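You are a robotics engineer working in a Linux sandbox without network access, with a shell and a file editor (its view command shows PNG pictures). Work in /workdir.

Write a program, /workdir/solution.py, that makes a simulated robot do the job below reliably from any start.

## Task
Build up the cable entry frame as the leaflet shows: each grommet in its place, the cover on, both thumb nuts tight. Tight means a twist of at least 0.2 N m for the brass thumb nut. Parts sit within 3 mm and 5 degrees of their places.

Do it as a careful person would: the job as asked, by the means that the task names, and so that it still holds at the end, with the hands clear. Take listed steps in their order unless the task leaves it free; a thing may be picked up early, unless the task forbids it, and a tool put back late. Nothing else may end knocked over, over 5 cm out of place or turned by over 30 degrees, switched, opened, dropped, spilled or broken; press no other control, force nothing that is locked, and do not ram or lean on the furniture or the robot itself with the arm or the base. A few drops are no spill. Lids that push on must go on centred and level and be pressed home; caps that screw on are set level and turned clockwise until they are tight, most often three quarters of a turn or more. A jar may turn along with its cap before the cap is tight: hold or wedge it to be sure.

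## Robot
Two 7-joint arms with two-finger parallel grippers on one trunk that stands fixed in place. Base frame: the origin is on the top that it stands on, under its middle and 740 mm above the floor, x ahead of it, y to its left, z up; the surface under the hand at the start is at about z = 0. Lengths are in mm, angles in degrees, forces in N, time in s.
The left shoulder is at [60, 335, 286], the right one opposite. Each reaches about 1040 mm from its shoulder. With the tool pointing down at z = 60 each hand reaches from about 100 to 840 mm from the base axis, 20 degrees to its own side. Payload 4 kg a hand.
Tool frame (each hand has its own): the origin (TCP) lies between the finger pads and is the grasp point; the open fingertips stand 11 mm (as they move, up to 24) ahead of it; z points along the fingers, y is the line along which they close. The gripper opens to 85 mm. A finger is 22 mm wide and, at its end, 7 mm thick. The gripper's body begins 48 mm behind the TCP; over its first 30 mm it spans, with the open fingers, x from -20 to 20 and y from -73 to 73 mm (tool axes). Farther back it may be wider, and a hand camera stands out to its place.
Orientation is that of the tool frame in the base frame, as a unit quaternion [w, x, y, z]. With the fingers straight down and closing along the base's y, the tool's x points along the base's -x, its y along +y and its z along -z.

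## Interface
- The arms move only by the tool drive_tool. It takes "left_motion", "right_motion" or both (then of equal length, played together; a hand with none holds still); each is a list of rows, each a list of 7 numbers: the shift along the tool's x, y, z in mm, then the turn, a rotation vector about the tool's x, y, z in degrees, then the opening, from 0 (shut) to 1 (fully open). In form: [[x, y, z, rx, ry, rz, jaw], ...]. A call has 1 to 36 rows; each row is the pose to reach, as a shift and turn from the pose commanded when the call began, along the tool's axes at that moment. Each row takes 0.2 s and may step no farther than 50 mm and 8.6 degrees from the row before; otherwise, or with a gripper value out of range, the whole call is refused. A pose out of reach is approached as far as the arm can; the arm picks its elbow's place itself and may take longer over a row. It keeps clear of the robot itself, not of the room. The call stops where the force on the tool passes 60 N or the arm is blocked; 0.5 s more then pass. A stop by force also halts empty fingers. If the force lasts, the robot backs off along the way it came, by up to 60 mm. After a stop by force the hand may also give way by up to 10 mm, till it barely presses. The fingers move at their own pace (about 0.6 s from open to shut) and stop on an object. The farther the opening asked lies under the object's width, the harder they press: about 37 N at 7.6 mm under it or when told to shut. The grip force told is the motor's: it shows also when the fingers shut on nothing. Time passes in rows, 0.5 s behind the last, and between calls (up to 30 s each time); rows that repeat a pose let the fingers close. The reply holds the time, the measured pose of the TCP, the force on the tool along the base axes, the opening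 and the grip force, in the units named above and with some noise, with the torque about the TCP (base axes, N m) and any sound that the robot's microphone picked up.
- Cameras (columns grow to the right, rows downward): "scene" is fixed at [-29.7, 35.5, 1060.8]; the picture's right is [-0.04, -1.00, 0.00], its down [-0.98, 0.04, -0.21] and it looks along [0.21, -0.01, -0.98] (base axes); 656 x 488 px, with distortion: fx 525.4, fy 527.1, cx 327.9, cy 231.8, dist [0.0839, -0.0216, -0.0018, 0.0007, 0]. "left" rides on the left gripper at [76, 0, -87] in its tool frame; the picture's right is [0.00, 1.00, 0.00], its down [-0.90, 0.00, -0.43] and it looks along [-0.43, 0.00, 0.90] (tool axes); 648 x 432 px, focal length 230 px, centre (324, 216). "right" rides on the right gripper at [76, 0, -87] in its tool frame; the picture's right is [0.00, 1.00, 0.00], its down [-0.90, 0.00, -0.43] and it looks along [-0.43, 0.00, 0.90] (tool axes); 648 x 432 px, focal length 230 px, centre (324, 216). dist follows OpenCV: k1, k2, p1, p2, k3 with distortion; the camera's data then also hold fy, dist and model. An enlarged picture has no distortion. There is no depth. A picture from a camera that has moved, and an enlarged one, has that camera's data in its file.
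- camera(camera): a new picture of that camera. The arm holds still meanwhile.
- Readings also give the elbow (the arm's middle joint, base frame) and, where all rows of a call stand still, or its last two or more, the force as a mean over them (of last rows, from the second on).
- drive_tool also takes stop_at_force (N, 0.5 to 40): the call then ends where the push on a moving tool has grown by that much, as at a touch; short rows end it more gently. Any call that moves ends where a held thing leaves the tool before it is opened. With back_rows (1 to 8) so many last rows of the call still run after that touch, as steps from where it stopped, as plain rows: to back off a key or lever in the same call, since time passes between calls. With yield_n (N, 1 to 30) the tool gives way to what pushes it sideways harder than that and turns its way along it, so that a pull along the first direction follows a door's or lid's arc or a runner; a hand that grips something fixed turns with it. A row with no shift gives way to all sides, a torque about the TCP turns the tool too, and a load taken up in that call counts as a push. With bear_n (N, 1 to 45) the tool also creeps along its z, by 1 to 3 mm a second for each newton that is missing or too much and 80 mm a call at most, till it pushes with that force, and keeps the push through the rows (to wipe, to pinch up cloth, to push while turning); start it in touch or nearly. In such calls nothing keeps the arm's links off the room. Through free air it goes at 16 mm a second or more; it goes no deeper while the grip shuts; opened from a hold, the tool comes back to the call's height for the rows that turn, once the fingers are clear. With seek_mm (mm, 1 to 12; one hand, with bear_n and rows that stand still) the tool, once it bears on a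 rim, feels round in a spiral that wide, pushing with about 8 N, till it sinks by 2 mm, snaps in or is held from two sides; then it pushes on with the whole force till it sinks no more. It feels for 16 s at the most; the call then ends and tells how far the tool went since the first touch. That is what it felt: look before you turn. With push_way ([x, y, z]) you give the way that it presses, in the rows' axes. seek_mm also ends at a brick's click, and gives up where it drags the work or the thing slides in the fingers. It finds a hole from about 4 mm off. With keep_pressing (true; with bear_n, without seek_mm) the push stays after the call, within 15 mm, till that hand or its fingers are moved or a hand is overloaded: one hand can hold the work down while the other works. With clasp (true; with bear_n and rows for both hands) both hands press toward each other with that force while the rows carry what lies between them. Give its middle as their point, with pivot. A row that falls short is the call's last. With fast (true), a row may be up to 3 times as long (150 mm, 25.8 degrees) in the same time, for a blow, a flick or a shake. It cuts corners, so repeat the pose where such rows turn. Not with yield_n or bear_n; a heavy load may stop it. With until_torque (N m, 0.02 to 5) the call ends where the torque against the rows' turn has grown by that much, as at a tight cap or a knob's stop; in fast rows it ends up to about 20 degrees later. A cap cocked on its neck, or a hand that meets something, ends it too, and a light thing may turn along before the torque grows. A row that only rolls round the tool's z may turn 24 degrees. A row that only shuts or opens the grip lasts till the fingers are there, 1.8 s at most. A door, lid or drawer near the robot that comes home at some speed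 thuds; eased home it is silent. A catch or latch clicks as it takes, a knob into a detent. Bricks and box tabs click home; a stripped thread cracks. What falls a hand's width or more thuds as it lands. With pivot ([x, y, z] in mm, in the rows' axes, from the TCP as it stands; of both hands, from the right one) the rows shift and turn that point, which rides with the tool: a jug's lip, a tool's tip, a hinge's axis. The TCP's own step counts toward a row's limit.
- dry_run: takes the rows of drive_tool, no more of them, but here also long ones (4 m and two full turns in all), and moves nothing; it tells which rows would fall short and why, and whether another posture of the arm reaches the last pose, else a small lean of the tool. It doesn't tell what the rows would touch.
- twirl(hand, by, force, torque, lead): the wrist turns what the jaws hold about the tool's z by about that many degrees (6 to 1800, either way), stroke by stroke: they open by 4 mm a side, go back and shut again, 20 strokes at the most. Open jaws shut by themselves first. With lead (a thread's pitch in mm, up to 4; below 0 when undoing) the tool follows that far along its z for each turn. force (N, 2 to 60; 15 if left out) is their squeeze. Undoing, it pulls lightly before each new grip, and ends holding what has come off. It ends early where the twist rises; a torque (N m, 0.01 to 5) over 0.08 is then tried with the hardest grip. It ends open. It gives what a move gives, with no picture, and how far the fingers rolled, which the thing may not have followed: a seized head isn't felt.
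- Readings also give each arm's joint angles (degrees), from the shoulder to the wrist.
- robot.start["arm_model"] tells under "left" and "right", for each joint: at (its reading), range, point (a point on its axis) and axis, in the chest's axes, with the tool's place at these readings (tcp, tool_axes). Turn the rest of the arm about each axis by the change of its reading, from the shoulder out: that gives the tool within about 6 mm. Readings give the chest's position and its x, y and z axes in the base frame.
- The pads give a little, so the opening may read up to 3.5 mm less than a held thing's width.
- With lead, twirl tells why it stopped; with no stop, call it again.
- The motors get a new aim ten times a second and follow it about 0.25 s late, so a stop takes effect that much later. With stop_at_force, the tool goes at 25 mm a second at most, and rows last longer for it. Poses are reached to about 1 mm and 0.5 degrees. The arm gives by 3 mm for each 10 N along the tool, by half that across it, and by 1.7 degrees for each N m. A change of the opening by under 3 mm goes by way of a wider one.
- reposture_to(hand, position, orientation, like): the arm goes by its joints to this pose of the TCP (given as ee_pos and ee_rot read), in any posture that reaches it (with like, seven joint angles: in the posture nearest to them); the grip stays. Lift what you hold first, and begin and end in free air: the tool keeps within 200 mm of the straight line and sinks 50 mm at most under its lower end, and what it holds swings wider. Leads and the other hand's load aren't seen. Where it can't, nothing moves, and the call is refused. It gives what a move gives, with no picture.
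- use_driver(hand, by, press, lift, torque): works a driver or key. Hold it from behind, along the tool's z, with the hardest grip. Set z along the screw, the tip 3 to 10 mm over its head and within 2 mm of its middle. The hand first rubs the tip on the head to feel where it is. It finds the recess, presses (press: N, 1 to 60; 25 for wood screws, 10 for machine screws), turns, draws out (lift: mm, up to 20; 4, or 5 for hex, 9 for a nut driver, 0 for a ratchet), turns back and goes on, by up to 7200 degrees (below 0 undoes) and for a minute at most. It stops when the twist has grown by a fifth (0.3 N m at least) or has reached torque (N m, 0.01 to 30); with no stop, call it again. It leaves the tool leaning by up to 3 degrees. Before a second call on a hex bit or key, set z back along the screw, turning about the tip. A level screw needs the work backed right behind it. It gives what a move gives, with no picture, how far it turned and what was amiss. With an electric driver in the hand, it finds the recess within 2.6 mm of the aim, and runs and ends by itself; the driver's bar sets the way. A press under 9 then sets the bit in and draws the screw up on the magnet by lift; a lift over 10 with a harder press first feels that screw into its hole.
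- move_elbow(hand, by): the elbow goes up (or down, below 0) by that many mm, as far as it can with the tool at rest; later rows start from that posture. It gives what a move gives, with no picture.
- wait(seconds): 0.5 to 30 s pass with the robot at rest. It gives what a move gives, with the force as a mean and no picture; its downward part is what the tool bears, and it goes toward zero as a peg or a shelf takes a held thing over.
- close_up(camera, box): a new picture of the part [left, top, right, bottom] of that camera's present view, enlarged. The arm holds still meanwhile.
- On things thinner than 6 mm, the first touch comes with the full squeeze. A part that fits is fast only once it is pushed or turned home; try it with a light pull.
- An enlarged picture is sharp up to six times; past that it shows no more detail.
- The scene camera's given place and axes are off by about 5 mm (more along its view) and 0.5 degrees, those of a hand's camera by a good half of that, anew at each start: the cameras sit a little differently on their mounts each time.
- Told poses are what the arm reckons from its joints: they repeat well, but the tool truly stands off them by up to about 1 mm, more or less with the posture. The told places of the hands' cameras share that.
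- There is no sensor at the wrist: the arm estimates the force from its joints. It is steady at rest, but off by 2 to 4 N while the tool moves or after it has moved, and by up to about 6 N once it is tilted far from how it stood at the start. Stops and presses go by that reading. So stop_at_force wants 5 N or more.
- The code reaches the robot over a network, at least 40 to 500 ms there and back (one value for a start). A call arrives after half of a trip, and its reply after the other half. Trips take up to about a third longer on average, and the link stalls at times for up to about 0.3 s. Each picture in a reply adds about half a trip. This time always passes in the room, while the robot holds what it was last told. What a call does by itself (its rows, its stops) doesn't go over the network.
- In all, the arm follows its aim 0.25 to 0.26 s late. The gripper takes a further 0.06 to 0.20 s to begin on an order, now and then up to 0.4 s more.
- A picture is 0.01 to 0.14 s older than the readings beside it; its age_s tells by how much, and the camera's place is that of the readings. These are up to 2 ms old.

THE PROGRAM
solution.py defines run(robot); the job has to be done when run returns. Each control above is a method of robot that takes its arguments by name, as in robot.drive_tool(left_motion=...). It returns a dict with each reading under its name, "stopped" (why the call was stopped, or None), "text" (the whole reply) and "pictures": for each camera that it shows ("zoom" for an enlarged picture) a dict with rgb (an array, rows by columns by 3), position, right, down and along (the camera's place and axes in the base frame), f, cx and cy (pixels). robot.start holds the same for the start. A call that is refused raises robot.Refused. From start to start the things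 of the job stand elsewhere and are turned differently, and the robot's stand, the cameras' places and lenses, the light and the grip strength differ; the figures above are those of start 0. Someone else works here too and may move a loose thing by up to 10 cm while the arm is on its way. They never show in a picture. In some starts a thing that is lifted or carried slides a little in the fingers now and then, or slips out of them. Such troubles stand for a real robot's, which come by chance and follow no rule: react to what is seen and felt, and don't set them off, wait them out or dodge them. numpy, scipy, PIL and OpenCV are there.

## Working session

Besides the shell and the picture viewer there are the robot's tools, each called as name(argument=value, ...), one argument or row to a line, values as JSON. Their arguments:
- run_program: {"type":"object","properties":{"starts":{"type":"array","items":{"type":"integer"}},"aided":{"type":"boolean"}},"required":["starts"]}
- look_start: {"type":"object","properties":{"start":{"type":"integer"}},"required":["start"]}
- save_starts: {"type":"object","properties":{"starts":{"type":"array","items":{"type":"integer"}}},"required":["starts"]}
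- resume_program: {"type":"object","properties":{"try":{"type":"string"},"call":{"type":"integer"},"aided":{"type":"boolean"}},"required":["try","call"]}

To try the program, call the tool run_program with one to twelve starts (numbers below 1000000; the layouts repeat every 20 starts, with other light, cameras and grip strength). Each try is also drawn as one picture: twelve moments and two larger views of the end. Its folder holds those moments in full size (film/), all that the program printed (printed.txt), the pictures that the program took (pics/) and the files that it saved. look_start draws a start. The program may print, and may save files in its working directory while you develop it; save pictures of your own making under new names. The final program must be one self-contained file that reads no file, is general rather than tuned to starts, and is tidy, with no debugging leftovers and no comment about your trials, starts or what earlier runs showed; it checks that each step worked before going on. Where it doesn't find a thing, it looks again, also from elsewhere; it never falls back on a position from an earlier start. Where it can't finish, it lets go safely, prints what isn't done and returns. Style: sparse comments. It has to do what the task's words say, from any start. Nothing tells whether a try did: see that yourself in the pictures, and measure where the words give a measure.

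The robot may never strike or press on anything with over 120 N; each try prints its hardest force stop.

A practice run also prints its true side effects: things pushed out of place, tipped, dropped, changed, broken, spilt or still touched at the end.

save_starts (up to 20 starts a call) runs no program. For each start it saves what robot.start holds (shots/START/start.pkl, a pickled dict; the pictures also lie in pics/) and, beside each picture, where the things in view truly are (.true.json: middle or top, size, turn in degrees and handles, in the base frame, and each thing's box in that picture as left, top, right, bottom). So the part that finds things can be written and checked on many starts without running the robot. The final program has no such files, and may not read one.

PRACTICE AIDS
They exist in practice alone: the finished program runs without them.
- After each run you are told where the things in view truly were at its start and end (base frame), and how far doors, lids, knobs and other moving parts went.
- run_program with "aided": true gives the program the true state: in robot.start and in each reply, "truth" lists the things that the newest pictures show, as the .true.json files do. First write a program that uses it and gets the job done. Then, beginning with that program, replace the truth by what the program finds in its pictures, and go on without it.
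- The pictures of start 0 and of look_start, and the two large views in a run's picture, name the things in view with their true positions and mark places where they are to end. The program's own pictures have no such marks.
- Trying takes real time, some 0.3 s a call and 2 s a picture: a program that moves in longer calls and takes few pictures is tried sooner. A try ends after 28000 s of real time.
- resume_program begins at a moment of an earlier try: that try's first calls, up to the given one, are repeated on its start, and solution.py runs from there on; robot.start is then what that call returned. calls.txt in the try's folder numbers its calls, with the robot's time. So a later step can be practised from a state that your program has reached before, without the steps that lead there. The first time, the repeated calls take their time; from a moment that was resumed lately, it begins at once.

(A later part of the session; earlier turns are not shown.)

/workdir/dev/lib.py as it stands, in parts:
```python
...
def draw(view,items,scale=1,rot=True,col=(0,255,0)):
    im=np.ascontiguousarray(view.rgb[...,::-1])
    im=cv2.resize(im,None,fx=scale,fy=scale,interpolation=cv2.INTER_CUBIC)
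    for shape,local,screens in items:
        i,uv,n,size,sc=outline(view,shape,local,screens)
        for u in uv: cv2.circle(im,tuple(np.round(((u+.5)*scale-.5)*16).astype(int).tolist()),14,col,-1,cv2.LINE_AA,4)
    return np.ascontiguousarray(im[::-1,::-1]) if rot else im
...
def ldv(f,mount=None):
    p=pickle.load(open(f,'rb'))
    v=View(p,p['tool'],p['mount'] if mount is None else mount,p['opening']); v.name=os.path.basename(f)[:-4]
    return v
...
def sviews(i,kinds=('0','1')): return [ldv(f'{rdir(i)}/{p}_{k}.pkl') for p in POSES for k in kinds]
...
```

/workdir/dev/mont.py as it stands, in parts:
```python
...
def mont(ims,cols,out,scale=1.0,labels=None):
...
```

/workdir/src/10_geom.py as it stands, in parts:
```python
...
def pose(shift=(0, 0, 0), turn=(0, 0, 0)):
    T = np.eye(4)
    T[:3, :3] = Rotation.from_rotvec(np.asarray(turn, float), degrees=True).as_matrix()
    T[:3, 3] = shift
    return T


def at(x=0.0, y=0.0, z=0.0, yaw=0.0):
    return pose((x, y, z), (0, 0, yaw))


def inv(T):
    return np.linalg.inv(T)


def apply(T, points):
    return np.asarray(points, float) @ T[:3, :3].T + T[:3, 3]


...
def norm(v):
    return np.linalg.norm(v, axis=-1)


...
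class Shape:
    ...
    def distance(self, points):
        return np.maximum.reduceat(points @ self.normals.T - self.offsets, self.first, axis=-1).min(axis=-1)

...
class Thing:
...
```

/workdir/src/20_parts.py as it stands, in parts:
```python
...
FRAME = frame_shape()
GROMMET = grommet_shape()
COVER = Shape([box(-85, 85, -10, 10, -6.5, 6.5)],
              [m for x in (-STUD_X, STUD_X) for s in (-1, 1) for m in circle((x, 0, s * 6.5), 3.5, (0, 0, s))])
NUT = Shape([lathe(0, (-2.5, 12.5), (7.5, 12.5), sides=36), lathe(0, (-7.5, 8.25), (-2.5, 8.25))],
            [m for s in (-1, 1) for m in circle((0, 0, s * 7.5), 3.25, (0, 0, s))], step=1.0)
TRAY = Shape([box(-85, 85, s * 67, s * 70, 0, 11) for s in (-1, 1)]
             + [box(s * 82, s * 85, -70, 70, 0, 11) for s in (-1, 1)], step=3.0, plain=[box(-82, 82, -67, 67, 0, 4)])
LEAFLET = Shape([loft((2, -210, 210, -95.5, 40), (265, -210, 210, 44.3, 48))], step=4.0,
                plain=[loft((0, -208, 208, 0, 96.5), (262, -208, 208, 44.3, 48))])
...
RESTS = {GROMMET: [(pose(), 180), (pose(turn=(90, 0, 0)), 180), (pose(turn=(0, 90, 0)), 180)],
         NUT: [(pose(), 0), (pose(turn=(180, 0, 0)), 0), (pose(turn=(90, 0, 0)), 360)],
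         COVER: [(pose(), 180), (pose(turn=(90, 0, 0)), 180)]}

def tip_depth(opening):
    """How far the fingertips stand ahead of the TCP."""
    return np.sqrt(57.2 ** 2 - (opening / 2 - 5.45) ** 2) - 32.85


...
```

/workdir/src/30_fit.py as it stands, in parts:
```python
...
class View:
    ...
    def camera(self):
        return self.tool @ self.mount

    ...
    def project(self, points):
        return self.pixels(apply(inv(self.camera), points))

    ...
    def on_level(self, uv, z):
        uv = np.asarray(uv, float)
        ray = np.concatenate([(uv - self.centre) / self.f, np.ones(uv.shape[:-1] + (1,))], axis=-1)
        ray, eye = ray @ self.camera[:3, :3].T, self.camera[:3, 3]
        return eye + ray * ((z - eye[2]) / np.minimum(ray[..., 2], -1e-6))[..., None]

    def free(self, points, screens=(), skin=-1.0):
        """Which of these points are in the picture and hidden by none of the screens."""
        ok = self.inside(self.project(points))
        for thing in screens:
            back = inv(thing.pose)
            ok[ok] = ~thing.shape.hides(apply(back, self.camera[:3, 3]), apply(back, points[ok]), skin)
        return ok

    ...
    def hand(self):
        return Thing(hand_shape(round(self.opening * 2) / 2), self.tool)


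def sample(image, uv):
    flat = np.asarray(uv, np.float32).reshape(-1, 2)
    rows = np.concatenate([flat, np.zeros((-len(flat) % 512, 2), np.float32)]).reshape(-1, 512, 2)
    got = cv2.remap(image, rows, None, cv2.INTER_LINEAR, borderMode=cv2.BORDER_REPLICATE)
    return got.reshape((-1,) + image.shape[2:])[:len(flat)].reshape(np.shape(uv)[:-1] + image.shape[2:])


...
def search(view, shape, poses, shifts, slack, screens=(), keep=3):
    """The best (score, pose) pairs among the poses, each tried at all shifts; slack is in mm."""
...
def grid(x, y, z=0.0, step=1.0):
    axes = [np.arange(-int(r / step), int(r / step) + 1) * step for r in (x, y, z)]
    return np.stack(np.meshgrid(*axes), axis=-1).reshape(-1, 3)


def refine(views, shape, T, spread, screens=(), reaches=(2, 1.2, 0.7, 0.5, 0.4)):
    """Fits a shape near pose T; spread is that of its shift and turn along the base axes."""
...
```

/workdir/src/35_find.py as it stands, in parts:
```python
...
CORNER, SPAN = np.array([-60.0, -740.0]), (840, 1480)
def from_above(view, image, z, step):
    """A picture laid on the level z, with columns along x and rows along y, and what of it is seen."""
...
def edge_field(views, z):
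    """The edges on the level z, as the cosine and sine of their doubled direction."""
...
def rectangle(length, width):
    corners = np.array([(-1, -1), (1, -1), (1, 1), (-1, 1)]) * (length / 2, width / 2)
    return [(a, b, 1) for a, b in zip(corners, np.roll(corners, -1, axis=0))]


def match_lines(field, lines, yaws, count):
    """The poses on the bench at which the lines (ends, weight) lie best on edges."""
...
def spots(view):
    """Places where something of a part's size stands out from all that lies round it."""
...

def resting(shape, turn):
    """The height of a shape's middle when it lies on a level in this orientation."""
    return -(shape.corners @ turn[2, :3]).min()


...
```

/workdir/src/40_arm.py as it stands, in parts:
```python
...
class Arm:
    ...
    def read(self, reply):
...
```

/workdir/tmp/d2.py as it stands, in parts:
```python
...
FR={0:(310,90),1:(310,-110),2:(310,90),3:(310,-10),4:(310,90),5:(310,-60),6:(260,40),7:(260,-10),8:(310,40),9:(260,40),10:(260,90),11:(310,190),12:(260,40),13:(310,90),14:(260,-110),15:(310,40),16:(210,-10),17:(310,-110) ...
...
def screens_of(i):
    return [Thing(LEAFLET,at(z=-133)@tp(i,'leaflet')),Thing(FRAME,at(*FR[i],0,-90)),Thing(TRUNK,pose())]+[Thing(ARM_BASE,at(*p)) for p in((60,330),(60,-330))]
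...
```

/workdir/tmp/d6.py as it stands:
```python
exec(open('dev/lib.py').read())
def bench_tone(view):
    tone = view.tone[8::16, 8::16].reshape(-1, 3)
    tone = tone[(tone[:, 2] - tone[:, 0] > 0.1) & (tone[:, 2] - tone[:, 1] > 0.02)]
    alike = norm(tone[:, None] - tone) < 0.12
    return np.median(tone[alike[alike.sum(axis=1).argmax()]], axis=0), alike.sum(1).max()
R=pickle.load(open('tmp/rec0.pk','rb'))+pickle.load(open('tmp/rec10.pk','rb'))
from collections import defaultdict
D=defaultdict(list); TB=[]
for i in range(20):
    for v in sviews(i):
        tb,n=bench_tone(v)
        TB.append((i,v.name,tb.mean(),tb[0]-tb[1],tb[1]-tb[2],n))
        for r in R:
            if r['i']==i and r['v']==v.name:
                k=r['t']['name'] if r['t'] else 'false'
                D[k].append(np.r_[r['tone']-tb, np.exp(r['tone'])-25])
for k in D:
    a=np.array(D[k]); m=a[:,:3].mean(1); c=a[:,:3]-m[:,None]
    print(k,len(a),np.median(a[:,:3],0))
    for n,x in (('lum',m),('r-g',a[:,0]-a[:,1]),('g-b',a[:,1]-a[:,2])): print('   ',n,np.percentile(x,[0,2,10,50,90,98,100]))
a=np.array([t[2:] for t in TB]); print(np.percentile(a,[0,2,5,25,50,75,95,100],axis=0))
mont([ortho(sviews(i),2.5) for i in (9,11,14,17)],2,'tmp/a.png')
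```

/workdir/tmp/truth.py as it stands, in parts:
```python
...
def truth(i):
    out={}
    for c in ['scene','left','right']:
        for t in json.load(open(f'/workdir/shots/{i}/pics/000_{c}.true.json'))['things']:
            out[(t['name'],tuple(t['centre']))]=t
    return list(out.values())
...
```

View /workdir/tmp/a.png

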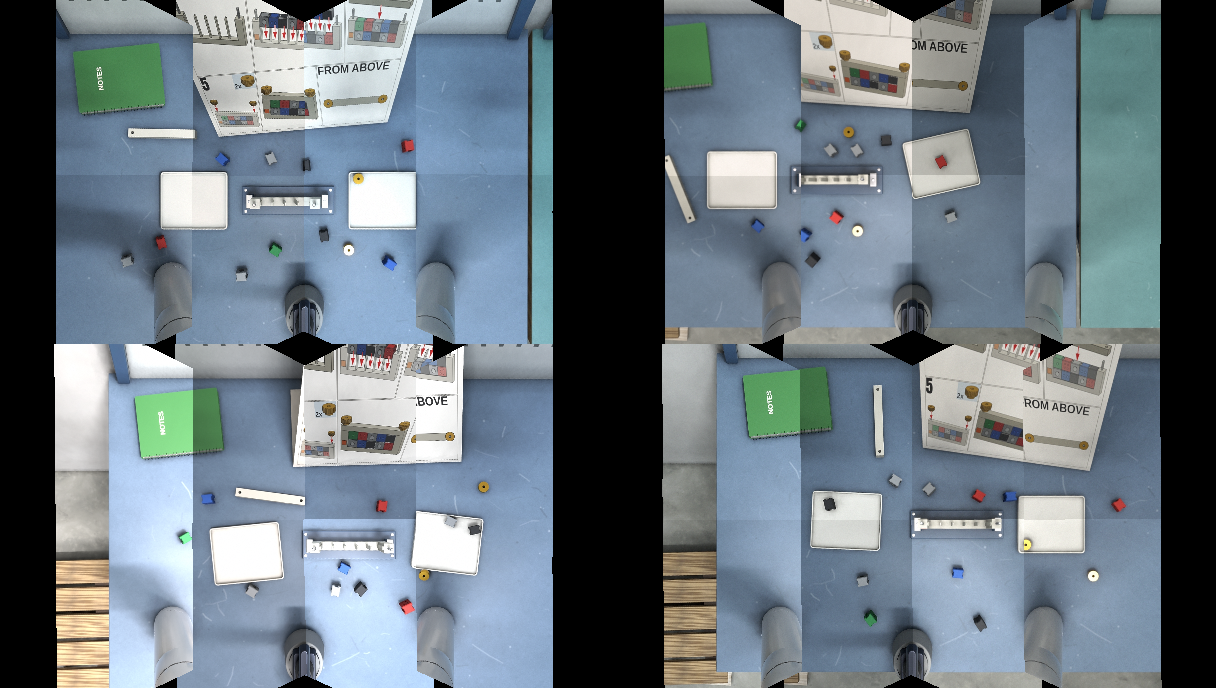

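```bash
cd /workdir && cat > tmp/d7.py <<'E'
exec(open('tmp/d6.py').read().split('R=pickle')[0])
ims=[]
for i in range(20):
    for v in sviews(i):
        tb,n=bench_tone(v)
        if n<175: print(i,v.name,n,np.exp(tb)-25); ims.append(v.rgb[...,::-1].copy())
mont(ims[:6],3,'tmp/a.png')
v=sviews(9)[0]
exec(open('tmp/d2.py').read().split("\nif __name__")[0])
p=np.array([[116,440,12.]])
print([v.free(p,[s]) for s in screens_of(9)],v.free(p,[v.hand()]),[s for s in spots(v) if norm(s-p[0])<30])
E
python tmp/d7.py; ls runs/005_start0 runs/006_start0 runs/007_start0 runs/008_start0 | tr '\n' ' '
```

```text
4 right_in_0 25 [157.41 166.93 177.31]
4 right_in_1 159 [114.09 123.62 133.07]
4 right_out_0 1 [188.19 199.76 211.3 ]
16 left_in_1 150 [121.83 133.96 150.38]
16 right_in_1 154 [114.09 123.19 138.32]
18 right_in_1 153 [115.54 125.96 138.9 ]
[array([ True]), array([ True]), array([ True]), array([ True]), array([ True])] [ True] [array([130., 442.,  12.])]
runs/005_start0: blue0.pkl blue1.pkl blue2.pkl blue3.pkl blue4.pkl blue5.pkl calls.txt cov0.pkl cov1.pkl cov2.pkl cov3.pkl covall.pkl film film.png left_f0.pkl left_f1.pkl left_f2.pkl left_f3.pkl left_f4.pkl left_f5.pkl left_f6.pkl left_f7.pkl left_f8.pkl left_f9.pkl left_fing0.pkl left_fing1.pkl left_fing2.pkl left_fing3.pkl left_fing4.pkl left_fing5.pkl other0.pkl other0_T.pk other1.pkl other1_T.pk pics printed.txt right_f0.pkl right_f1.pkl right_f2.pkl right_f3.pkl right_f4.pkl right_f5.pkl right_f6.pkl right_f7.pkl right_f8.pkl right_f9.pkl right_fing0.pkl right_fing1.pkl right_fing2.pkl right_fing3.pkl right_fing4.pkl right_fing5.pkl solution.py  runs/006_start0: black_above.pkl black_hover.pkl black_in.pkl black_up.pkl blue_above.pkl blue_hover.pkl blue_in.pkl blue_up.pkl calls.txt cover_above.pkl cover_hover.pkl cover_in.pkl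 cover_up.pkl film film.png grey_above.pkl grey_hover.pkl grey_in.pkl grey_up.pkl nut_above.pkl nut_hover.pkl nut_up.pkl pics printed.txt solution.py twirl0.pkl twirl1.pkl twirl2.pkl  runs/007_start0: calls.txt cover_above.pkl cover_hover.pkl cover_in.pkl cover_near.pkl cover_up.pkl film film.png nut_above.pkl nut_hover.pkl nut_near.pkl nut_on.pkl nut_up.pkl pics printed.txt solution.py twirl0.pkl twirl1.pkl twirl2.pkl  runs/008_start0: calls.txt cover_above.pkl cover_hover.pkl cover_in.pkl cover_near.pkl cover_up.pkl film film.png nut_above.pkl nut_hover.pkl nut_near.pkl nut_on.pkl nut_up.pkl pics printed.txt solution.py twirl0.pkl twirl1.pkl twirl2.pkl 
```

View /workdir/tmp/a.png

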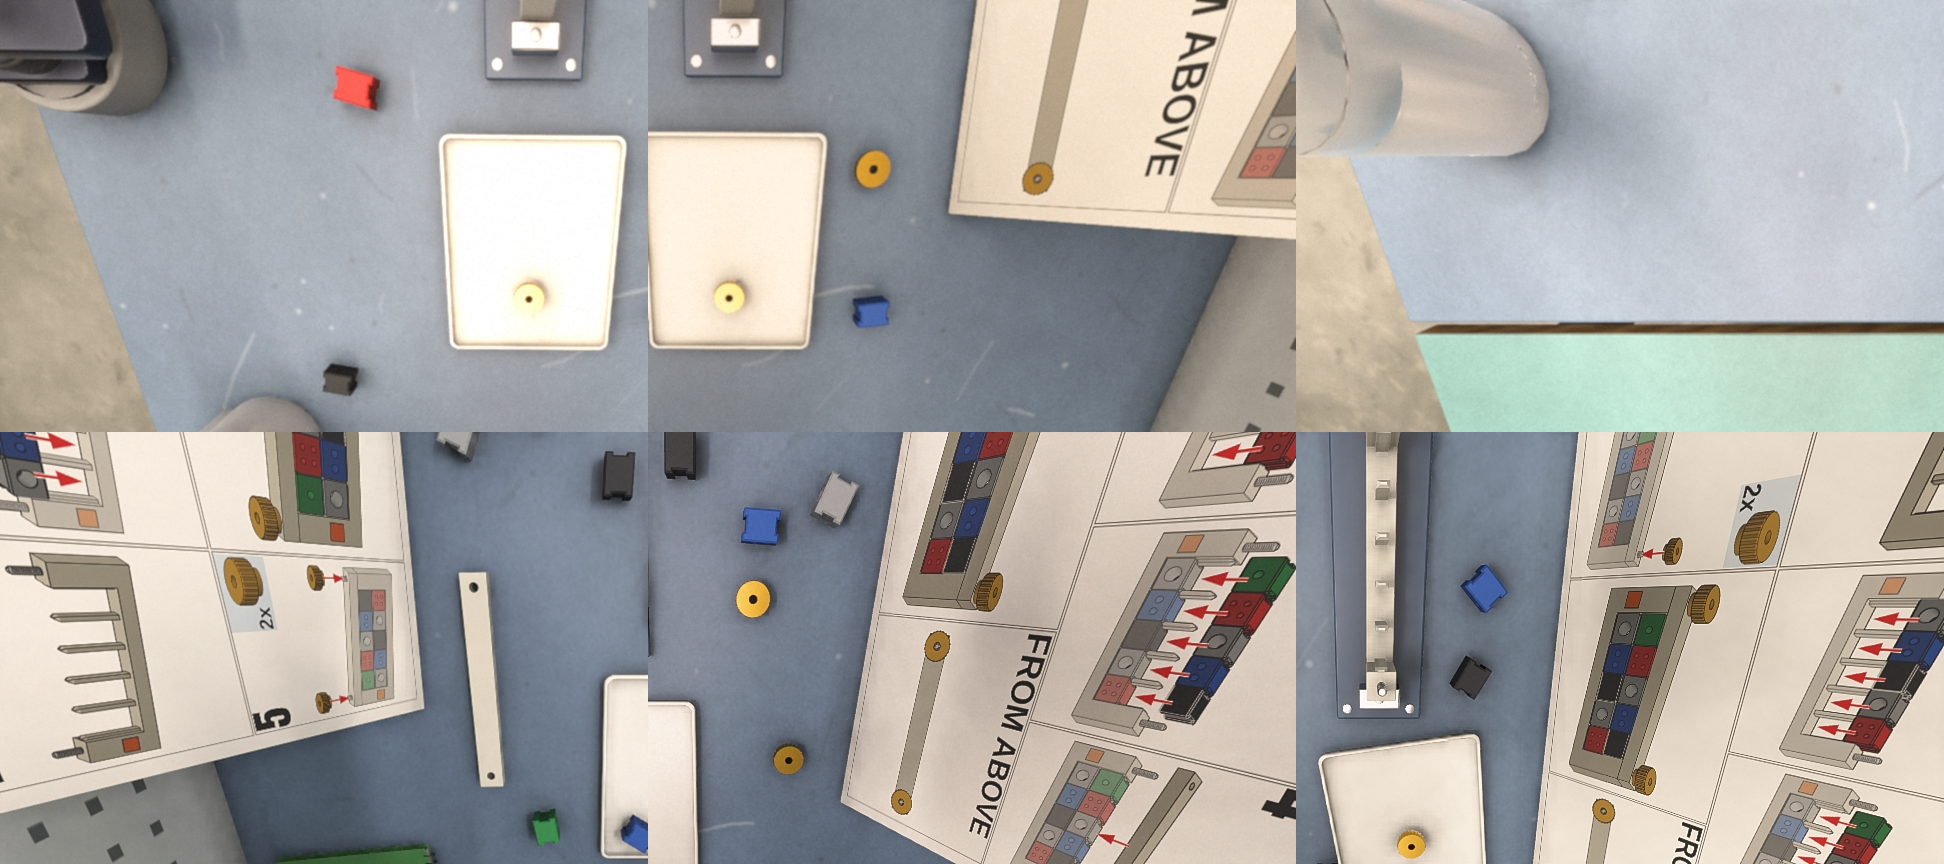

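```bash
cd /workdir && python - <<'E'
s=open('src/35_find.py').read()
head=s[:s.index('def resting(')]
tail='''def hue(tone):
    return tone[..., :2] - tone[..., 1:]


def bench_tone(view):
    """The bench is the bluest large area of a wide picture, and the measure for all colours."""
    tone = view.tone[4::8, 4::8].reshape(-1, 3)
    blueness = -hue(tone).max(axis=1)
    alike = blueness > np.percentile(blueness, 85)
    for _ in range(3):
        alike = norm(hue(tone) - np.median(hue(tone[alike]), axis=0)) < 0.06
    return np.median(tone[alike], axis=0)


def bare_bench(views):
    """A map in 2 mm cells of where the pictures show the bench's own top."""
    votes = 0
    for view in views:
        tone, seen = from_above(view, cv2.GaussianBlur(view.tone, (0, 0), 1.5) - bench_tone(view), 0, 2)
        votes += seen * np.where((norm(hue(tone)) < 0.08) & (tone.mean(axis=2) > -0.6), 1.1, -1)
    labels, _ = ndimage.label(ndimage.binary_opening(ndimage.binary_closing(votes > 0), iterations=2))
    sizes = np.bincount(labels.ravel())
    return (labels > 0) & (sizes[labels] > 0.1 * sizes[1:].max(initial=0))


def cells_of(mask):
    return CORNER + 2 * np.argwhere(mask)[:, ::-1]


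def resting(shape, turn):
    """The height of a shape's middle when it lies on a level in this orientation."""
    return -(shape.corners @ turn[2, :3]).min()


def colour(tone):
    """The name of a tone that is measured against the bench's, or None."""
    tint = hue(tone) - NEUTRAL
    for name, full in TINTS.items():
        share = tint @ full / np.dot(full, full)
        if share > 0.45 and norm(tint - share * np.array(full)) < 0.06 + 0.14 * share * norm(full):
            return name
    if tone.mean() > 0.25 and tint[1] > 0.04:
        return "glare"
    if norm(tint) < 0.06:
        return "black" if tone.mean() < -0.22 else "grey" if tone.mean() < 0.45 else "glare"
    return None


def top_tone(view, thing):
    """The middling tone of the face that a part turns up."""
    points = thing.place + grid(7, 7, step=1.5) + [0, 0, resting(thing.shape, thing.pose)]
    return np.median(sample(view.tone, view.project(points)), axis=0)


def kind_of(view, thing):
    name = colour(top_tone(view, thing) - bench_tone(view))
    if thing.shape is NUT:
        return "nut" if name in ("brass", "glare") else None
    return name if name in GROMMET_COLOURS else None


def floor_under(spot, things):
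    """The height of the flat thing that lies under a spot, or of the bench."""
    levels = np.c_[np.tile(spot[:2], (16, 1)), np.arange(16) + 0.5]
    inside = [t.shape.distance(apply(inv(t.pose), levels)) < 0 for t in things]
    return int(np.argmin(np.any(inside, axis=0)))


def recognise(view, shape, spot, floor, screens, reach=15.0, tilt=3.0):
    """The (support, thing) pairs that explain what stands at a spot of the picture, best first."""
    uv, found = view.project(spot), []
    near = view.screens(screens, spot[None], 30 + norm(shape.high))
    grain = max(0.7, 1.6 * norm(spot - view.camera[:3, 3]) / view.f)
    for k, (turn, period) in enumerate(RESTS[shape]):
        place = view.on_level(uv, floor + resting(shape, turn))
        step = min(15, 200 / norm(shape.high))
        poses = [at(*place, yaw) @ turn for yaw in np.arange(0, period or 1, step)]
        for _, T in search(view, shape, poses, grid(reach, reach, step=1.25 * grain), grain, near, 1 if k else 2):
            T, support = refine([view], shape, T, (3, 3, 1.5, tilt, tilt, 8), near)
            found.append((support - 0.1 * (k > 0), Thing(shape, T)))
    return sorted(found, key=lambda f: -f[0])


def find_large(views, shape, guesses, spread, screens=()):
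    """The guessed poses, fitted to the pictures, as (support, thing) pairs, best first."""
    found = []
    for T in guesses:
        showing = [v for v in views if v.inside(v.project(apply(T, shape.skin))).mean() > 0.15]
        T, support = refine(showing, shape, T, spread, screens, (5, 3, 2, 1.2, 0.8)) if showing else (T, 0)
        found.append((support, Thing(shape, T)))
    return sorted(found, key=lambda f: -f[0])


def find_parts(views, bench, things):
    """The grommets and nuts on the bench, as (support, thing) pairs, best first."""
    rim = cv2.convexHull(cells_of(bench).astype(np.float32))
    screens = [t for t in things if t.shape is not TRAY]
    found = []
    for view in views:
        for spot in spots(view):
            if cv2.pointPolygonTest(rim, tuple(spot[:2]), True) < 0 or not view.free(spot[None], screens)[0]:
                continue
            for shape in (GROMMET, NUT):
                for support, part in recognise(view, shape, spot, floor_under(spot, things), screens)[:1]:
                    part.kind = kind_of(view, part)
                    if part.kind and all(t.shape.distance(apply(inv(t.pose), [part.place]))[0] > 4 for t in things):
                        found.append((support, part))
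    parts = []
    for support, part in sorted(found, key=lambda f: -f[0]):
        if all(norm(part.place - other.place) > 18 for _, other in parts):
            parts.append((support, part))
    return parts
'''
open('src/35_find.py','w').write(head+tail)
s=open('src/20_parts.py').read()
s=s.replace('''

def tip_depth''','''
# Differences of log red and green, and of log green and blue: of grey against the bench, of colours against grey.
NEUTRAL = np.array([0.105, 0.1])
TINTS = {"red": (0.9, 0.06), "green": (-0.62, 0.43), "blue": (-0.33, -0.46), "brass": (0.2, 0.82)}
GROMMET_COLOURS = ("red", "green", "blue", "grey", "black")


def tip_depth''',1)
open('src/20_parts.py','w').write(s)
E
cat > tmp/d8.py <<'E'
exec(open('tmp/d2.py').read().split("\nif __name__")[0])
ims=[]
for i in range(int(sys.argv[1]), int(sys.argv[2])):
    vs = sviews(i); T = truth(i); t0 = time.time()
    bench=bare_bench(vs); t1=time.time()
    field=edge_field(vs,9)
    fr=find_large(vs,FRAME,match_lines(field,rectangle(228,68),range(0,180,3),3),(3,3,1,.3,.3,3))
    lines=[(np.array([a,-96.5]),np.array([b,-96.5]),w) for a,b,w in((-210,210,1),(-270,-214,-2),(214,270,-2))]
    lf=find_large(vs,LEAFLET,match_lines(edge_field(vs,3),lines,range(-150,-30,1),3),(6,6,1,.3,.3,2))
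    sc=[fr[0][1],lf[0][1]]
    tr=find_large(vs,TRAY,match_lines(field,rectangle(168,138),range(0,180,3),3),(3,3,.5,.3,.3,3),sc)
    cv=find_large(vs,COVER,[at(z=6.5)@T_ for T_ in match_lines(field,rectangle(170,21),range(0,180,3),4)],(3,3,2,2,2,3),sc)
    t2=time.time()
    def e(f,name):
        c=[t for t in T if name in t['name']]
        return ' '.join('%.2f%s'%(s,'*%.1f'%d if (d:=min([np.hypot(*(th.place[:2]-t['centre'][:2])) for t in c]+[999]))<12 else '') for s,th in f)
    T.append(dict(name='FR',centre=(*FR[i],0)))
    print(i,'frame',e(fr,'FR'),'| leaf',e(lf,'leaflet'),'| tray',e(tr,'tray'),'| cover',e(cv,'cover'),'far %.0f'%(cells_of(bench)[:,0].max()-FR[i][0]))
    things=sc+[t for s,t in tr[:2]]+[cv[0][1]]+screens_of(i)[2:]
    parts=find_parts(vs,bench,things)
    G=[t for t in T if 'grommet' in t['name'] or 'nut' in t['name']]
    tru=[];fal=[]
    for s,p in parts:
        m=[t for t in G if np.hypot(*(p.place[:2]-t['centre'][:2]))<8 and p.kind in t['name']]
        if m: G.remove(m[0]); tru.append('%.2f'%s+('' if p.pose[2,2]>.9 else 'R'))
        else: fal.append('%s %.2f (%.0f,%.0f)'%(p.kind,s,*p.place[:2]))
    print('    true',' '.join(tru[-5:]),'MISSED' if G else '',[(t['name'],t['centre']) for t in G] or '','false',fal,'t %.1f %.1f %.1f'%(t1-t0,t2-t1,time.time()-t2))
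    ims.append(np.dstack([bench.T[::-1,::-1].astype(np.uint8)*255]*3)[::2,::2].copy())
mont(ims,5,f'tmp/b{sys.argv[1]}.png')
E
export OMP_NUM_THREADS=1 OPENBLAS_NUM_THREADS=1; (python tmp/d8.py 0 10 > tmp/o1.txt 2>&1 & python tmp/d8.py 10 20 > tmp/o2.txt 2>&1; wait); cat tmp/o1.txt tmp/o2.txt
```

```text
0 frame 0.78*1.0 0.44 0.00 | leaf 0.83*0.4 0.18 0.00 | tray 0.87*0.7 0.67*3.1 0.24 | cover 0.87*5.5 0.55 0.00 0.00 far 426
    true 0.64 0.63 0.62 0.59 0.58   false ['black 0.49 (720,-501)', 'black 0.45 (105,297)', 'blue 0.43 (720,-471)', 'green 0.33 (526,536)', 'grey 0.27 (711,444)', 'grey 0.19 (710,-245)'] t 0.2 8.9 13.1
1 frame 0.81*0.7 0.48 0.36 | leaf 0.79*1.3 0.40 0.22 | tray 0.76*2.8 0.69*2.2 0.31 | cover 0.91*0.3 0.67 0.60 0.00 far 426
    true 0.69 0.69 0.66 0.60 0.59   false ['green 0.44 (614,351)', 'nut 0.41 (487,-416)', 'grey 0.40 (712,423)', 'green 0.38 (530,242)', 'grey 0.35 (712,246)', 'grey 0.35 (709,-549)', 'blue 0.34 (722,448)'] t 0.2 9.1 13.4
2 frame 0.79*0.7 0.48 0.38 | leaf 0.76*0.5 0.19 0.17 | tray 0.90*2.5 0.64*2.8 0.42 | cover 0.78*0.5 0.48 0.00 0.00 far 428
    true 0.70 0.69 0.67 0.65 0.61   false ['grey 0.48 (726,-444)', 'blue 0.45 (720,-469)', 'green 0.37 (518,566)', 'grey 0.33 (709,456)', 'green 0.32 (528,542)', 'black 0.29 (102,294)', 'grey 0.21 (714,272)'] t 0.2 9.3 11.1
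3 frame 0.64*1.4 0.39 0.11 | leaf 0.81*1.4 0.42 0.38 | tray 0.81*0.9 0.73*1.6 0.35 | cover 0.91*4.3 0.53 0.45 0.00 far 428
    true 0.66 0.65 0.64 0.59 0.54   false ['blue 0.49 (720,-571)', 'green 0.39 (552,307)', 'nut 0.38 (417,264)', 'green 0.38 (532,362)', 'grey 0.37 (711,187)', 'green 0.35 (535,331)', 'green 0.33 (526,438)', 'nut 0.19 (419,302)'] t 0.2 9.4 12.7
4 frame 0.82*0.6 0.43 0.40 | leaf 0.96 0.58*4.0 0.49 | tray 0.93*1.1 0.84*1.1 0.39 | cover 1.00*1.4 0.48 0.00 0.00 far 424
    true 0.64 0.64 0.63 0.63 0.61 MISSED [('brass thumb nut', [309.0, -182.0, 12.0])] false ['grey 0.62 (617,28)', 'grey 0.52 (496,253)', 'nut 0.51 (596,258)', 'red 0.51 (527,154)', 'nut 0.50 (479,299)', 'black 0.48 (522,84)', 'grey 0.47 (709,-143)', 'nut 0.46 (571,209)', 'black 0.40 (709,-497)', 'blue 0.40 (719,-469)', 'nut 0.37 (561,62)', 'grey 0.37 (619,-22)', 'nut 0.36 (538,-91)', 'nut 0.34 (530,23)'] t 0.2 9.3 12.0
5 frame 0.75*1.7 0.49 0.25 | leaf 0.77*1.3 0.31 0.20 | tray 0.88*1.2 0.80*1.7 0.40 | cover 0.88*0.6 0.44 0.38 0.00 far 426
    true 0.68 0.66 0.65 0.61 0.61   false ['nut 0.52 (250,-367)', 'green 0.41 (537,313)', 'green 0.36 (529,345)', 'grey 0.35 (724,479)', 'nut 0.24 (502,-40)', 'grey 0.22 (711,160)'] t 0.2 9.6 14.5
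6 frame 0.74*0.8 0.41 0.10 | leaf 0.87*0.1 0.00 0.00 | tray 0.84*3.0 0.57*0.3 0.41 | cover 0.97*1.4 0.57 0.56 0.00 far 428
    true 0.67 0.60 0.57 0.56 0.56   false ['blue 0.50 (671,596)', 'nut 0.44 (212,357)', 'green 0.39 (478,484)', 'blue 0.39 (671,-521)', 'nut 0.34 (204,203)', 'black 0.33 (103,-296)', 'green 0.33 (475,524)', 'grey 0.32 (665,205)', 'green 0.32 (493,369)'] t 0.2 9.7 17.0
7 frame 0.75*0.3 0.24 0.24 | leaf 0.80 0.80*5.9 0.00 | tray 0.73*0.1 0.51*1.4 0.30 | cover 0.86*0.8 0.62 0.61 0.00 far 432
    true 0.66 0.66 0.66 0.64 0.61   false ['grey 0.63 (656,-175)', 'nut 0.57 (481,113)', 'blue 0.57 (488,-87)', 'black 0.55 (676,-605)', 'grey 0.55 (476,36)', 'red 0.52 (498,-43)', 'nut 0.52 (640,-214)', 'black 0.52 (479,-110)', 'nut 0.51 (500,113)', 'nut 0.51 (547,3)', 'black 0.50 (488,-66)', 'nut 0.50 (578,1)', 'green 0.49 (498,316)', 'grey 0.48 (547,-277)', 'nut 0.48 (516,-141)', 'blue 0.46 (661,-570)', 'grey 0.45 (674,586)', 'nut 0.45 (557,-243)', 'green 0.42 (487,337)', 'nut 0.41 (480,-173)', 'black 0.39 (590,105)', 'green 0.39 (551,306)', 'nut 0.38 (471,-308)', 'blue 0.37 (673,548)', 'green 0.37 (483,418)', 'green 0.35 (486,369)', 'green 0.35 (477,475)', 'nut 0.32 (378,326)', 'nut 0.29 (382,303)', 'nut 0.27 (331,273)'] t 0.2 9.8 18.1
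8 frame 0.79*0.4 0.45 0.01 | leaf 0.97*0.9 0.54 0.29 | tray 0.80*0.9 0.57*1.4 0.32 | cover 0.94*1.4 0.51 0.51 0.00 far 426
    true 0.66 0.66 0.65 0.62 0.54   false ['blue 0.43 (720,-519)', 'green 0.31 (544,361)', 'green 0.30 (518,528)', 'grey 0.29 (711,203)'] t 0.2 9.5 13.9
9 frame 0.76*0.6 0.40 0.39 | leaf 0.81*1.1 0.74 0.00 | tray 0.87*3.2 0.76*1.1 0.43 | cover 0.99*1.0 0.42 0.41 0.00 far 428
    true 0.65 0.65 0.65 0.63 0.59   false ['black 0.44 (112,-321)', 'grey 0.40 (683,575)', 'blue 0.39 (671,-519)', 'grey 0.36 (208,-261)', 'green 0.34 (489,399)', 'green 0.31 (482,433)', 'nut 0.30 (211,357)', 'grey 0.28 (664,385)', 'grey 0.23 (667,-275)'] t 0.2 9.5 16.0
10 frame 0.76*1.9 0.43 0.18 | leaf 0.80 0.55*7.3 0.00 | tray 0.92*2.9 0.68*3.0 0.31 | cover 0.92*1.9 0.71 0.51 0.00 far 424
    true 0.67 0.67 0.66 0.65 0.61   false ['blue 0.58 (498,-2)', 'red 0.58 (508,44)', 'black 0.53 (630,-241)', 'nut 0.53 (525,-25)', 'grey 0.53 (636,-200)', 'blue 0.50 (667,-466)', 'grey 0.48 (496,150)', 'nut 0.46 (477,-196)', 'nut 0.45 (589,122)', 'nut 0.35 (375,220)', 'nut 0.34 (559,82)', 'nut 0.31 (488,-67)', 'nut 0.31 (676,265)', 'nut 0.27 (221,-201)', 'grey 0.26 (663,280)'] t 0.2 9.0 16.5
11 frame 0.79*1.2 0.04 0.01 | leaf 0.90*1.2 0.47 0.40 | tray 0.92*0.6 0.81*0.5 0.34 | cover 0.89*0.9 0.52 0.43 0.00 far 426
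    true 0.66 0.61 0.59 0.57 0.55   false ['black 0.45 (722,-396)', 'blue 0.43 (719,-372)', 'green 0.32 (530,578)', 'grey 0.31 (712,546)', 'grey 0.26 (711,-197)'] t 0.2 9.2 12.4
12 frame 0.76*0.7 0.41 0.34 | leaf 0.85 0.83*0.7 0.00 | tray 0.85*3.0 0.76*2.2 0.55 | cover 1.00*2.1 0.59 0.55 0.00 far 428
    true 0.68 0.64 0.63 0.59 0.59   false ['nut 0.55 (608,95)', 'nut 0.55 (604,-140)', 'red 0.55 (524,20)', 'nut 0.54 (551,191)', 'nut 0.52 (581,58)', 'grey 0.50 (691,-230)', 'black 0.47 (518,-27)', 'black 0.46 (617,204)', 'grey 0.46 (682,-270)', 'nut 0.46 (483,189)', 'nut 0.43 (604,-120)', 'nut 0.40 (320,198)', 'nut 0.39 (554,-50)', 'green 0.37 (482,446)', 'nut 0.37 (515,-221)', 'green 0.36 (472,527)', 'grey 0.36 (664,251)', 'blue 0.34 (670,-521)', 'green 0.33 (488,377)', 'nut 0.32 (210,358)', 'green 0.32 (482,486)', 'nut 0.29 (519,-92)', 'nut 0.28 (207,-114)'] t 0.2 9.6 19.8
13 frame 0.82*0.7 0.09 0.02 | leaf 0.79*0.9 0.64 0.21 | tray 0.94*0.9 0.75*0.9 0.29 | cover 1.00*1.2 0.00 0.00 0.00 far 428
    true 0.64 0.63 0.63 0.62 0.62   false ['nut 0.51 (271,275)', 'black 0.49 (720,-500)', 'nut 0.42 (285,416)', 'blue 0.41 (720,-468)', 'green 0.39 (536,419)', 'nut 0.37 (491,-117)', 'green 0.34 (533,469)', 'grey 0.34 (373,-85)', 'green 0.32 (526,546)', 'grey 0.29 (158,272)', 'grey 0.29 (711,-277)'] t 0.2 9.3 16.4
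14 frame 0.78*0.7 0.43 0.33 | leaf 1.00 0.94 0.70*1.1 | tray 0.76 0.53 0.43 | cover 0.96*1.0 0.70 0.59 0.56 far 424
    true 0.68 0.67 0.65 0.63 0.59   false ['nut 0.57 (497,7)', 'red 0.53 (514,-142)', 'black 0.52 (662,-409)', 'black 0.51 (511,-209)', 'nut 0.49 (564,-105)', 'blue 0.48 (513,-187)', 'grey 0.46 (364,6)', 'green 0.39 (569,352)', 'grey 0.39 (664,424)', 'nut 0.38 (548,-245)', 'nut 0.37 (522,-363)', 'nut 0.34 (517,-273)', 'green 0.33 (478,327)', 'black 0.32 (108,306)', 'green 0.32 (489,312)', 'green 0.31 (485,277)', 'blue 0.29 (671,448)', 'grey 0.20 (660,246)', 'grey 0.17 (660,266)', 'nut 0.15 (375,71)'] t 0.2 9.5 21.0
15 frame 0.87*0.5 0.55 0.47 | leaf 0.75*7.5 0.56 0.23 | tray 0.76*3.1 0.70*2.8 0.44 | cover 0.99*1.3 0.50 0.50 0.00 far 430
    true 0.63 0.63 0.63 0.62 0.56   false ['nut 0.43 (408,353)', 'blue 0.43 (721,-519)', 'blue 0.42 (721,597)', 'black 0.36 (100,-296)', 'grey 0.35 (256,-262)', 'green 0.32 (542,367)', 'grey 0.32 (365,-260)', 'grey 0.25 (716,156)', 'black 0.23 (102,292)'] t 0.2 10.0 13.5
16 frame 0.76*1.0 0.39 0.37 | leaf 0.72*5.9 0.52 0.48 | tray 0.79 0.67*3.6 0.36 | cover 0.97*1.3 0.61 0.60 0.59 far 448
    true 0.68 0.68 0.63R 0.58 0.57   false ['blue 0.39 (615,-572)', 'grey 0.39 (268,302)', 'green 0.34 (550,314)', 'grey 0.33 (159,-322)', 'green 0.28 (510,308)', 'green 0.28 (431,454)', 'blue 0.27 (622,545)'] t 0.2 10.1 15.5
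17 frame 0.83*0.5 0.54 0.37 | leaf 0.84*8.6 0.51 0.29 | tray 0.87*0.5 0.74*2.6 0.40 | cover 1.00*0.6 0.62 0.61 0.00 far 426
    true 0.66 0.62 0.62 0.60 0.57   false ['grey 0.49 (709,-524)', 'blue 0.41 (721,447)', 'grey 0.39 (712,239)', 'green 0.37 (618,351)', 'green 0.36 (529,348)', 'grey 0.35 (730,426)', 'green 0.34 (534,309)', 'black 0.24 (98,-294)'] t 0.2 9.3 13.8
18 frame 0.85*0.8 0.46 0.17 | leaf 0.52*3.7 0.28 0.26 | tray 0.80*0.5 0.80*0.9 0.53 | cover 0.91*0.5 0.52 0.35 0.00 far 422
    true 0.67 0.67 0.65 0.64 0.56R   false ['blue 0.39 (719,495)', 'grey 0.37 (725,471)', 'grey 0.36 (710,303)', 'green 0.35 (531,313)', 'grey 0.25 (720,-379)'] t 0.2 9.6 12.1
19 frame 0.75*0.6 0.48 0.38 | leaf 1.00 0.99 0.56*7.8 | tray 0.91 0.68*0.7 0.38 | cover 0.83*0.8 0.64 0.44 0.00 far 424
    true 0.69 0.68 0.68 0.66 0.60   false ['black 0.61 (527,-151)', 'nut 0.59 (626,3)', 'grey 0.58 (524,15)', 'nut 0.58 (541,75)', 'grey 0.56 (714,92)', 'nut 0.53 (488,-334)', 'nut 0.53 (614,-251)', 'red 0.51 (540,-84)', 'blue 0.47 (721,496)', 'nut 0.47 (593,-39)', 'black 0.45 (633,60)', 'green 0.45 (605,400)', 'nut 0.43 (514,-304)', 'nut 0.42 (527,-213)', 'green 0.41 (530,337)', 'green 0.41 (539,311)', 'green 0.39 (522,425)', 'grey 0.34 (726,473)', 'green 0.33 (526,384)'] t 0.2 8.8 16.1
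```

```bash
cd /workdir && cat > tmp/h1.py <<'E'
exec(open('tmp/d2.py').read().split("\nif __name__")[0])
T=truth(0); ims=[]
for r,n in [('006','black'),('006','blue'),('006','grey'),('006','nut'),('006','cover'),('007','nut'),('007','cover')]:
    v=ldv(f'runs/{r}_start0/{n}_hover.pkl')
    t=min([t for t in T if n in t['name']],key=lambda t:norm(np.array(t['centre'][:2])-v.tool[:2,3]))
    for shape in ((GROMMET,NUT) if n!='cover' else (COVER,)):
        t0=time.time()
        f=recognise(v,shape,np.array(t['centre'])+[3,-2,0],0,screens_of(0))
        print(r,n,'G' if shape is GROMMET else 'N',['%.2f z%.1f %s'%(s,th.place[2],np.round(th.pose[2,:3],1)) for s,th in f],f[0][1].place-t['centre'],'%.1f'%(time.time()-t0))
        if (shape is NUT)==(n=='nut'): ims.append(draw(v,[(shape,inv(v.camera)@f[0][1].pose,[v.hand()])],1))
for n in ('black_above','grey_above'): ims.append(ldv(f'runs/006_start0/{n}.pkl').rgb[::-1,::-1,::-1].copy())
mont(ims,3,'tmp/a.png')
E
python tmp/h1.py
```

```text
006 black G ['0.98 z11.9 [ 0. -0.  1.]', '0.98 z11.9 [ 0. -0.  1.]', '0.33 z12.5 [-1.  0.  0.]', '0.29 z10.3 [-0.  1. -0.]'] [ 0.09  0.12 -0.11] 1.1
006 black N ['0.35 z7.4 [-0. -0.  1.]', '0.35 z12.6 [-0.  1. -0.]', '0.25 z7.5 [ 0. -0. -1.]'] [ 3.37 -1.06 -4.62] 0.4
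006 blue G ['0.90 z12.2 [0. 0. 1.]', '0.90 z12.2 [ 0. -0.  1.]', '0.39 z9.2 [-0.  1.  0.]', '0.32 z11.3 [-1. -0. -0.]'] [ 0.39 -0.76  0.19] 0.8
006 blue N ['0.32 z7.5 [-0.  0.  1.]', '0.25 z12.5 [-0.  1. -0.]', '0.13 z7.5 [ 0. -0. -1.]'] [ 0.34 -5.34 -4.53] 0.4
006 grey G ['0.90 z12.4 [ 0. -0.  1.]', '0.90 z12.4 [0. 0. 1.]', '0.33 z11.8 [-1. -0. -0.]', '0.28 z9.6 [ 0.  1. -0.]'] [ 0.22 -0.59  0.4 ] 0.8
006 grey N ['0.32 z7.4 [-0. -0.  1.]', '0.31 z12.4 [-0.  1.  0.]', '0.16 z7.6 [-0.  0. -1.]'] [-0.42 -5.38 -4.57] 0.4
006 nut G ['0.32 z11.4 [0. 0. 1.]', '0.26 z11.8 [-0. -0.  1.]', '0.15 z12.7 [-1.  0. -0.]', '0.15 z9.9 [-0.  1. -0.]'] [11.03  4.02  3.42] 0.8
006 nut N ['0.28 z7.7 [0. 0. 1.]', '0.23 z12.8 [-0.  1.  0.]', '0.12 z7.5 [ 0. -0. -1.]'] [ 8.52 13.77 -0.31] 0.4
006 cover N ['0.95 z7.0 [-0. -0.  1.]', '0.42 z10.0 [-0.  1.  0.]', '0.39 z6.6 [-0. -0.  1.]'] [-0.16  0.35 -0.04] 1.6
007 nut G ['0.40 z11.6 [ 0. -0.  1.]', '0.33 z9.9 [0. 1. 0.]', '0.26 z11.6 [ 0. -0.  1.]', '0.25 z12.6 [-1.  0.  0.]'] [ 2.96 -3.01  3.63] 0.8
007 nut N ['0.95 z7.3 [ 0. -0.  1.]', '0.39 z12.6 [0. 1. 0.]', '0.26 z7.9 [ 0. -0. -1.]'] [-0.82 -0.55 -0.69] 0.4
007 cover N ['0.94 z6.9 [-0.  0.  1.]', '0.42 z10.0 [-0.  1. -0.]', '0.41 z6.6 [-0. -0.  1.]'] [-0.09  0.14 -0.08] 1.6
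```

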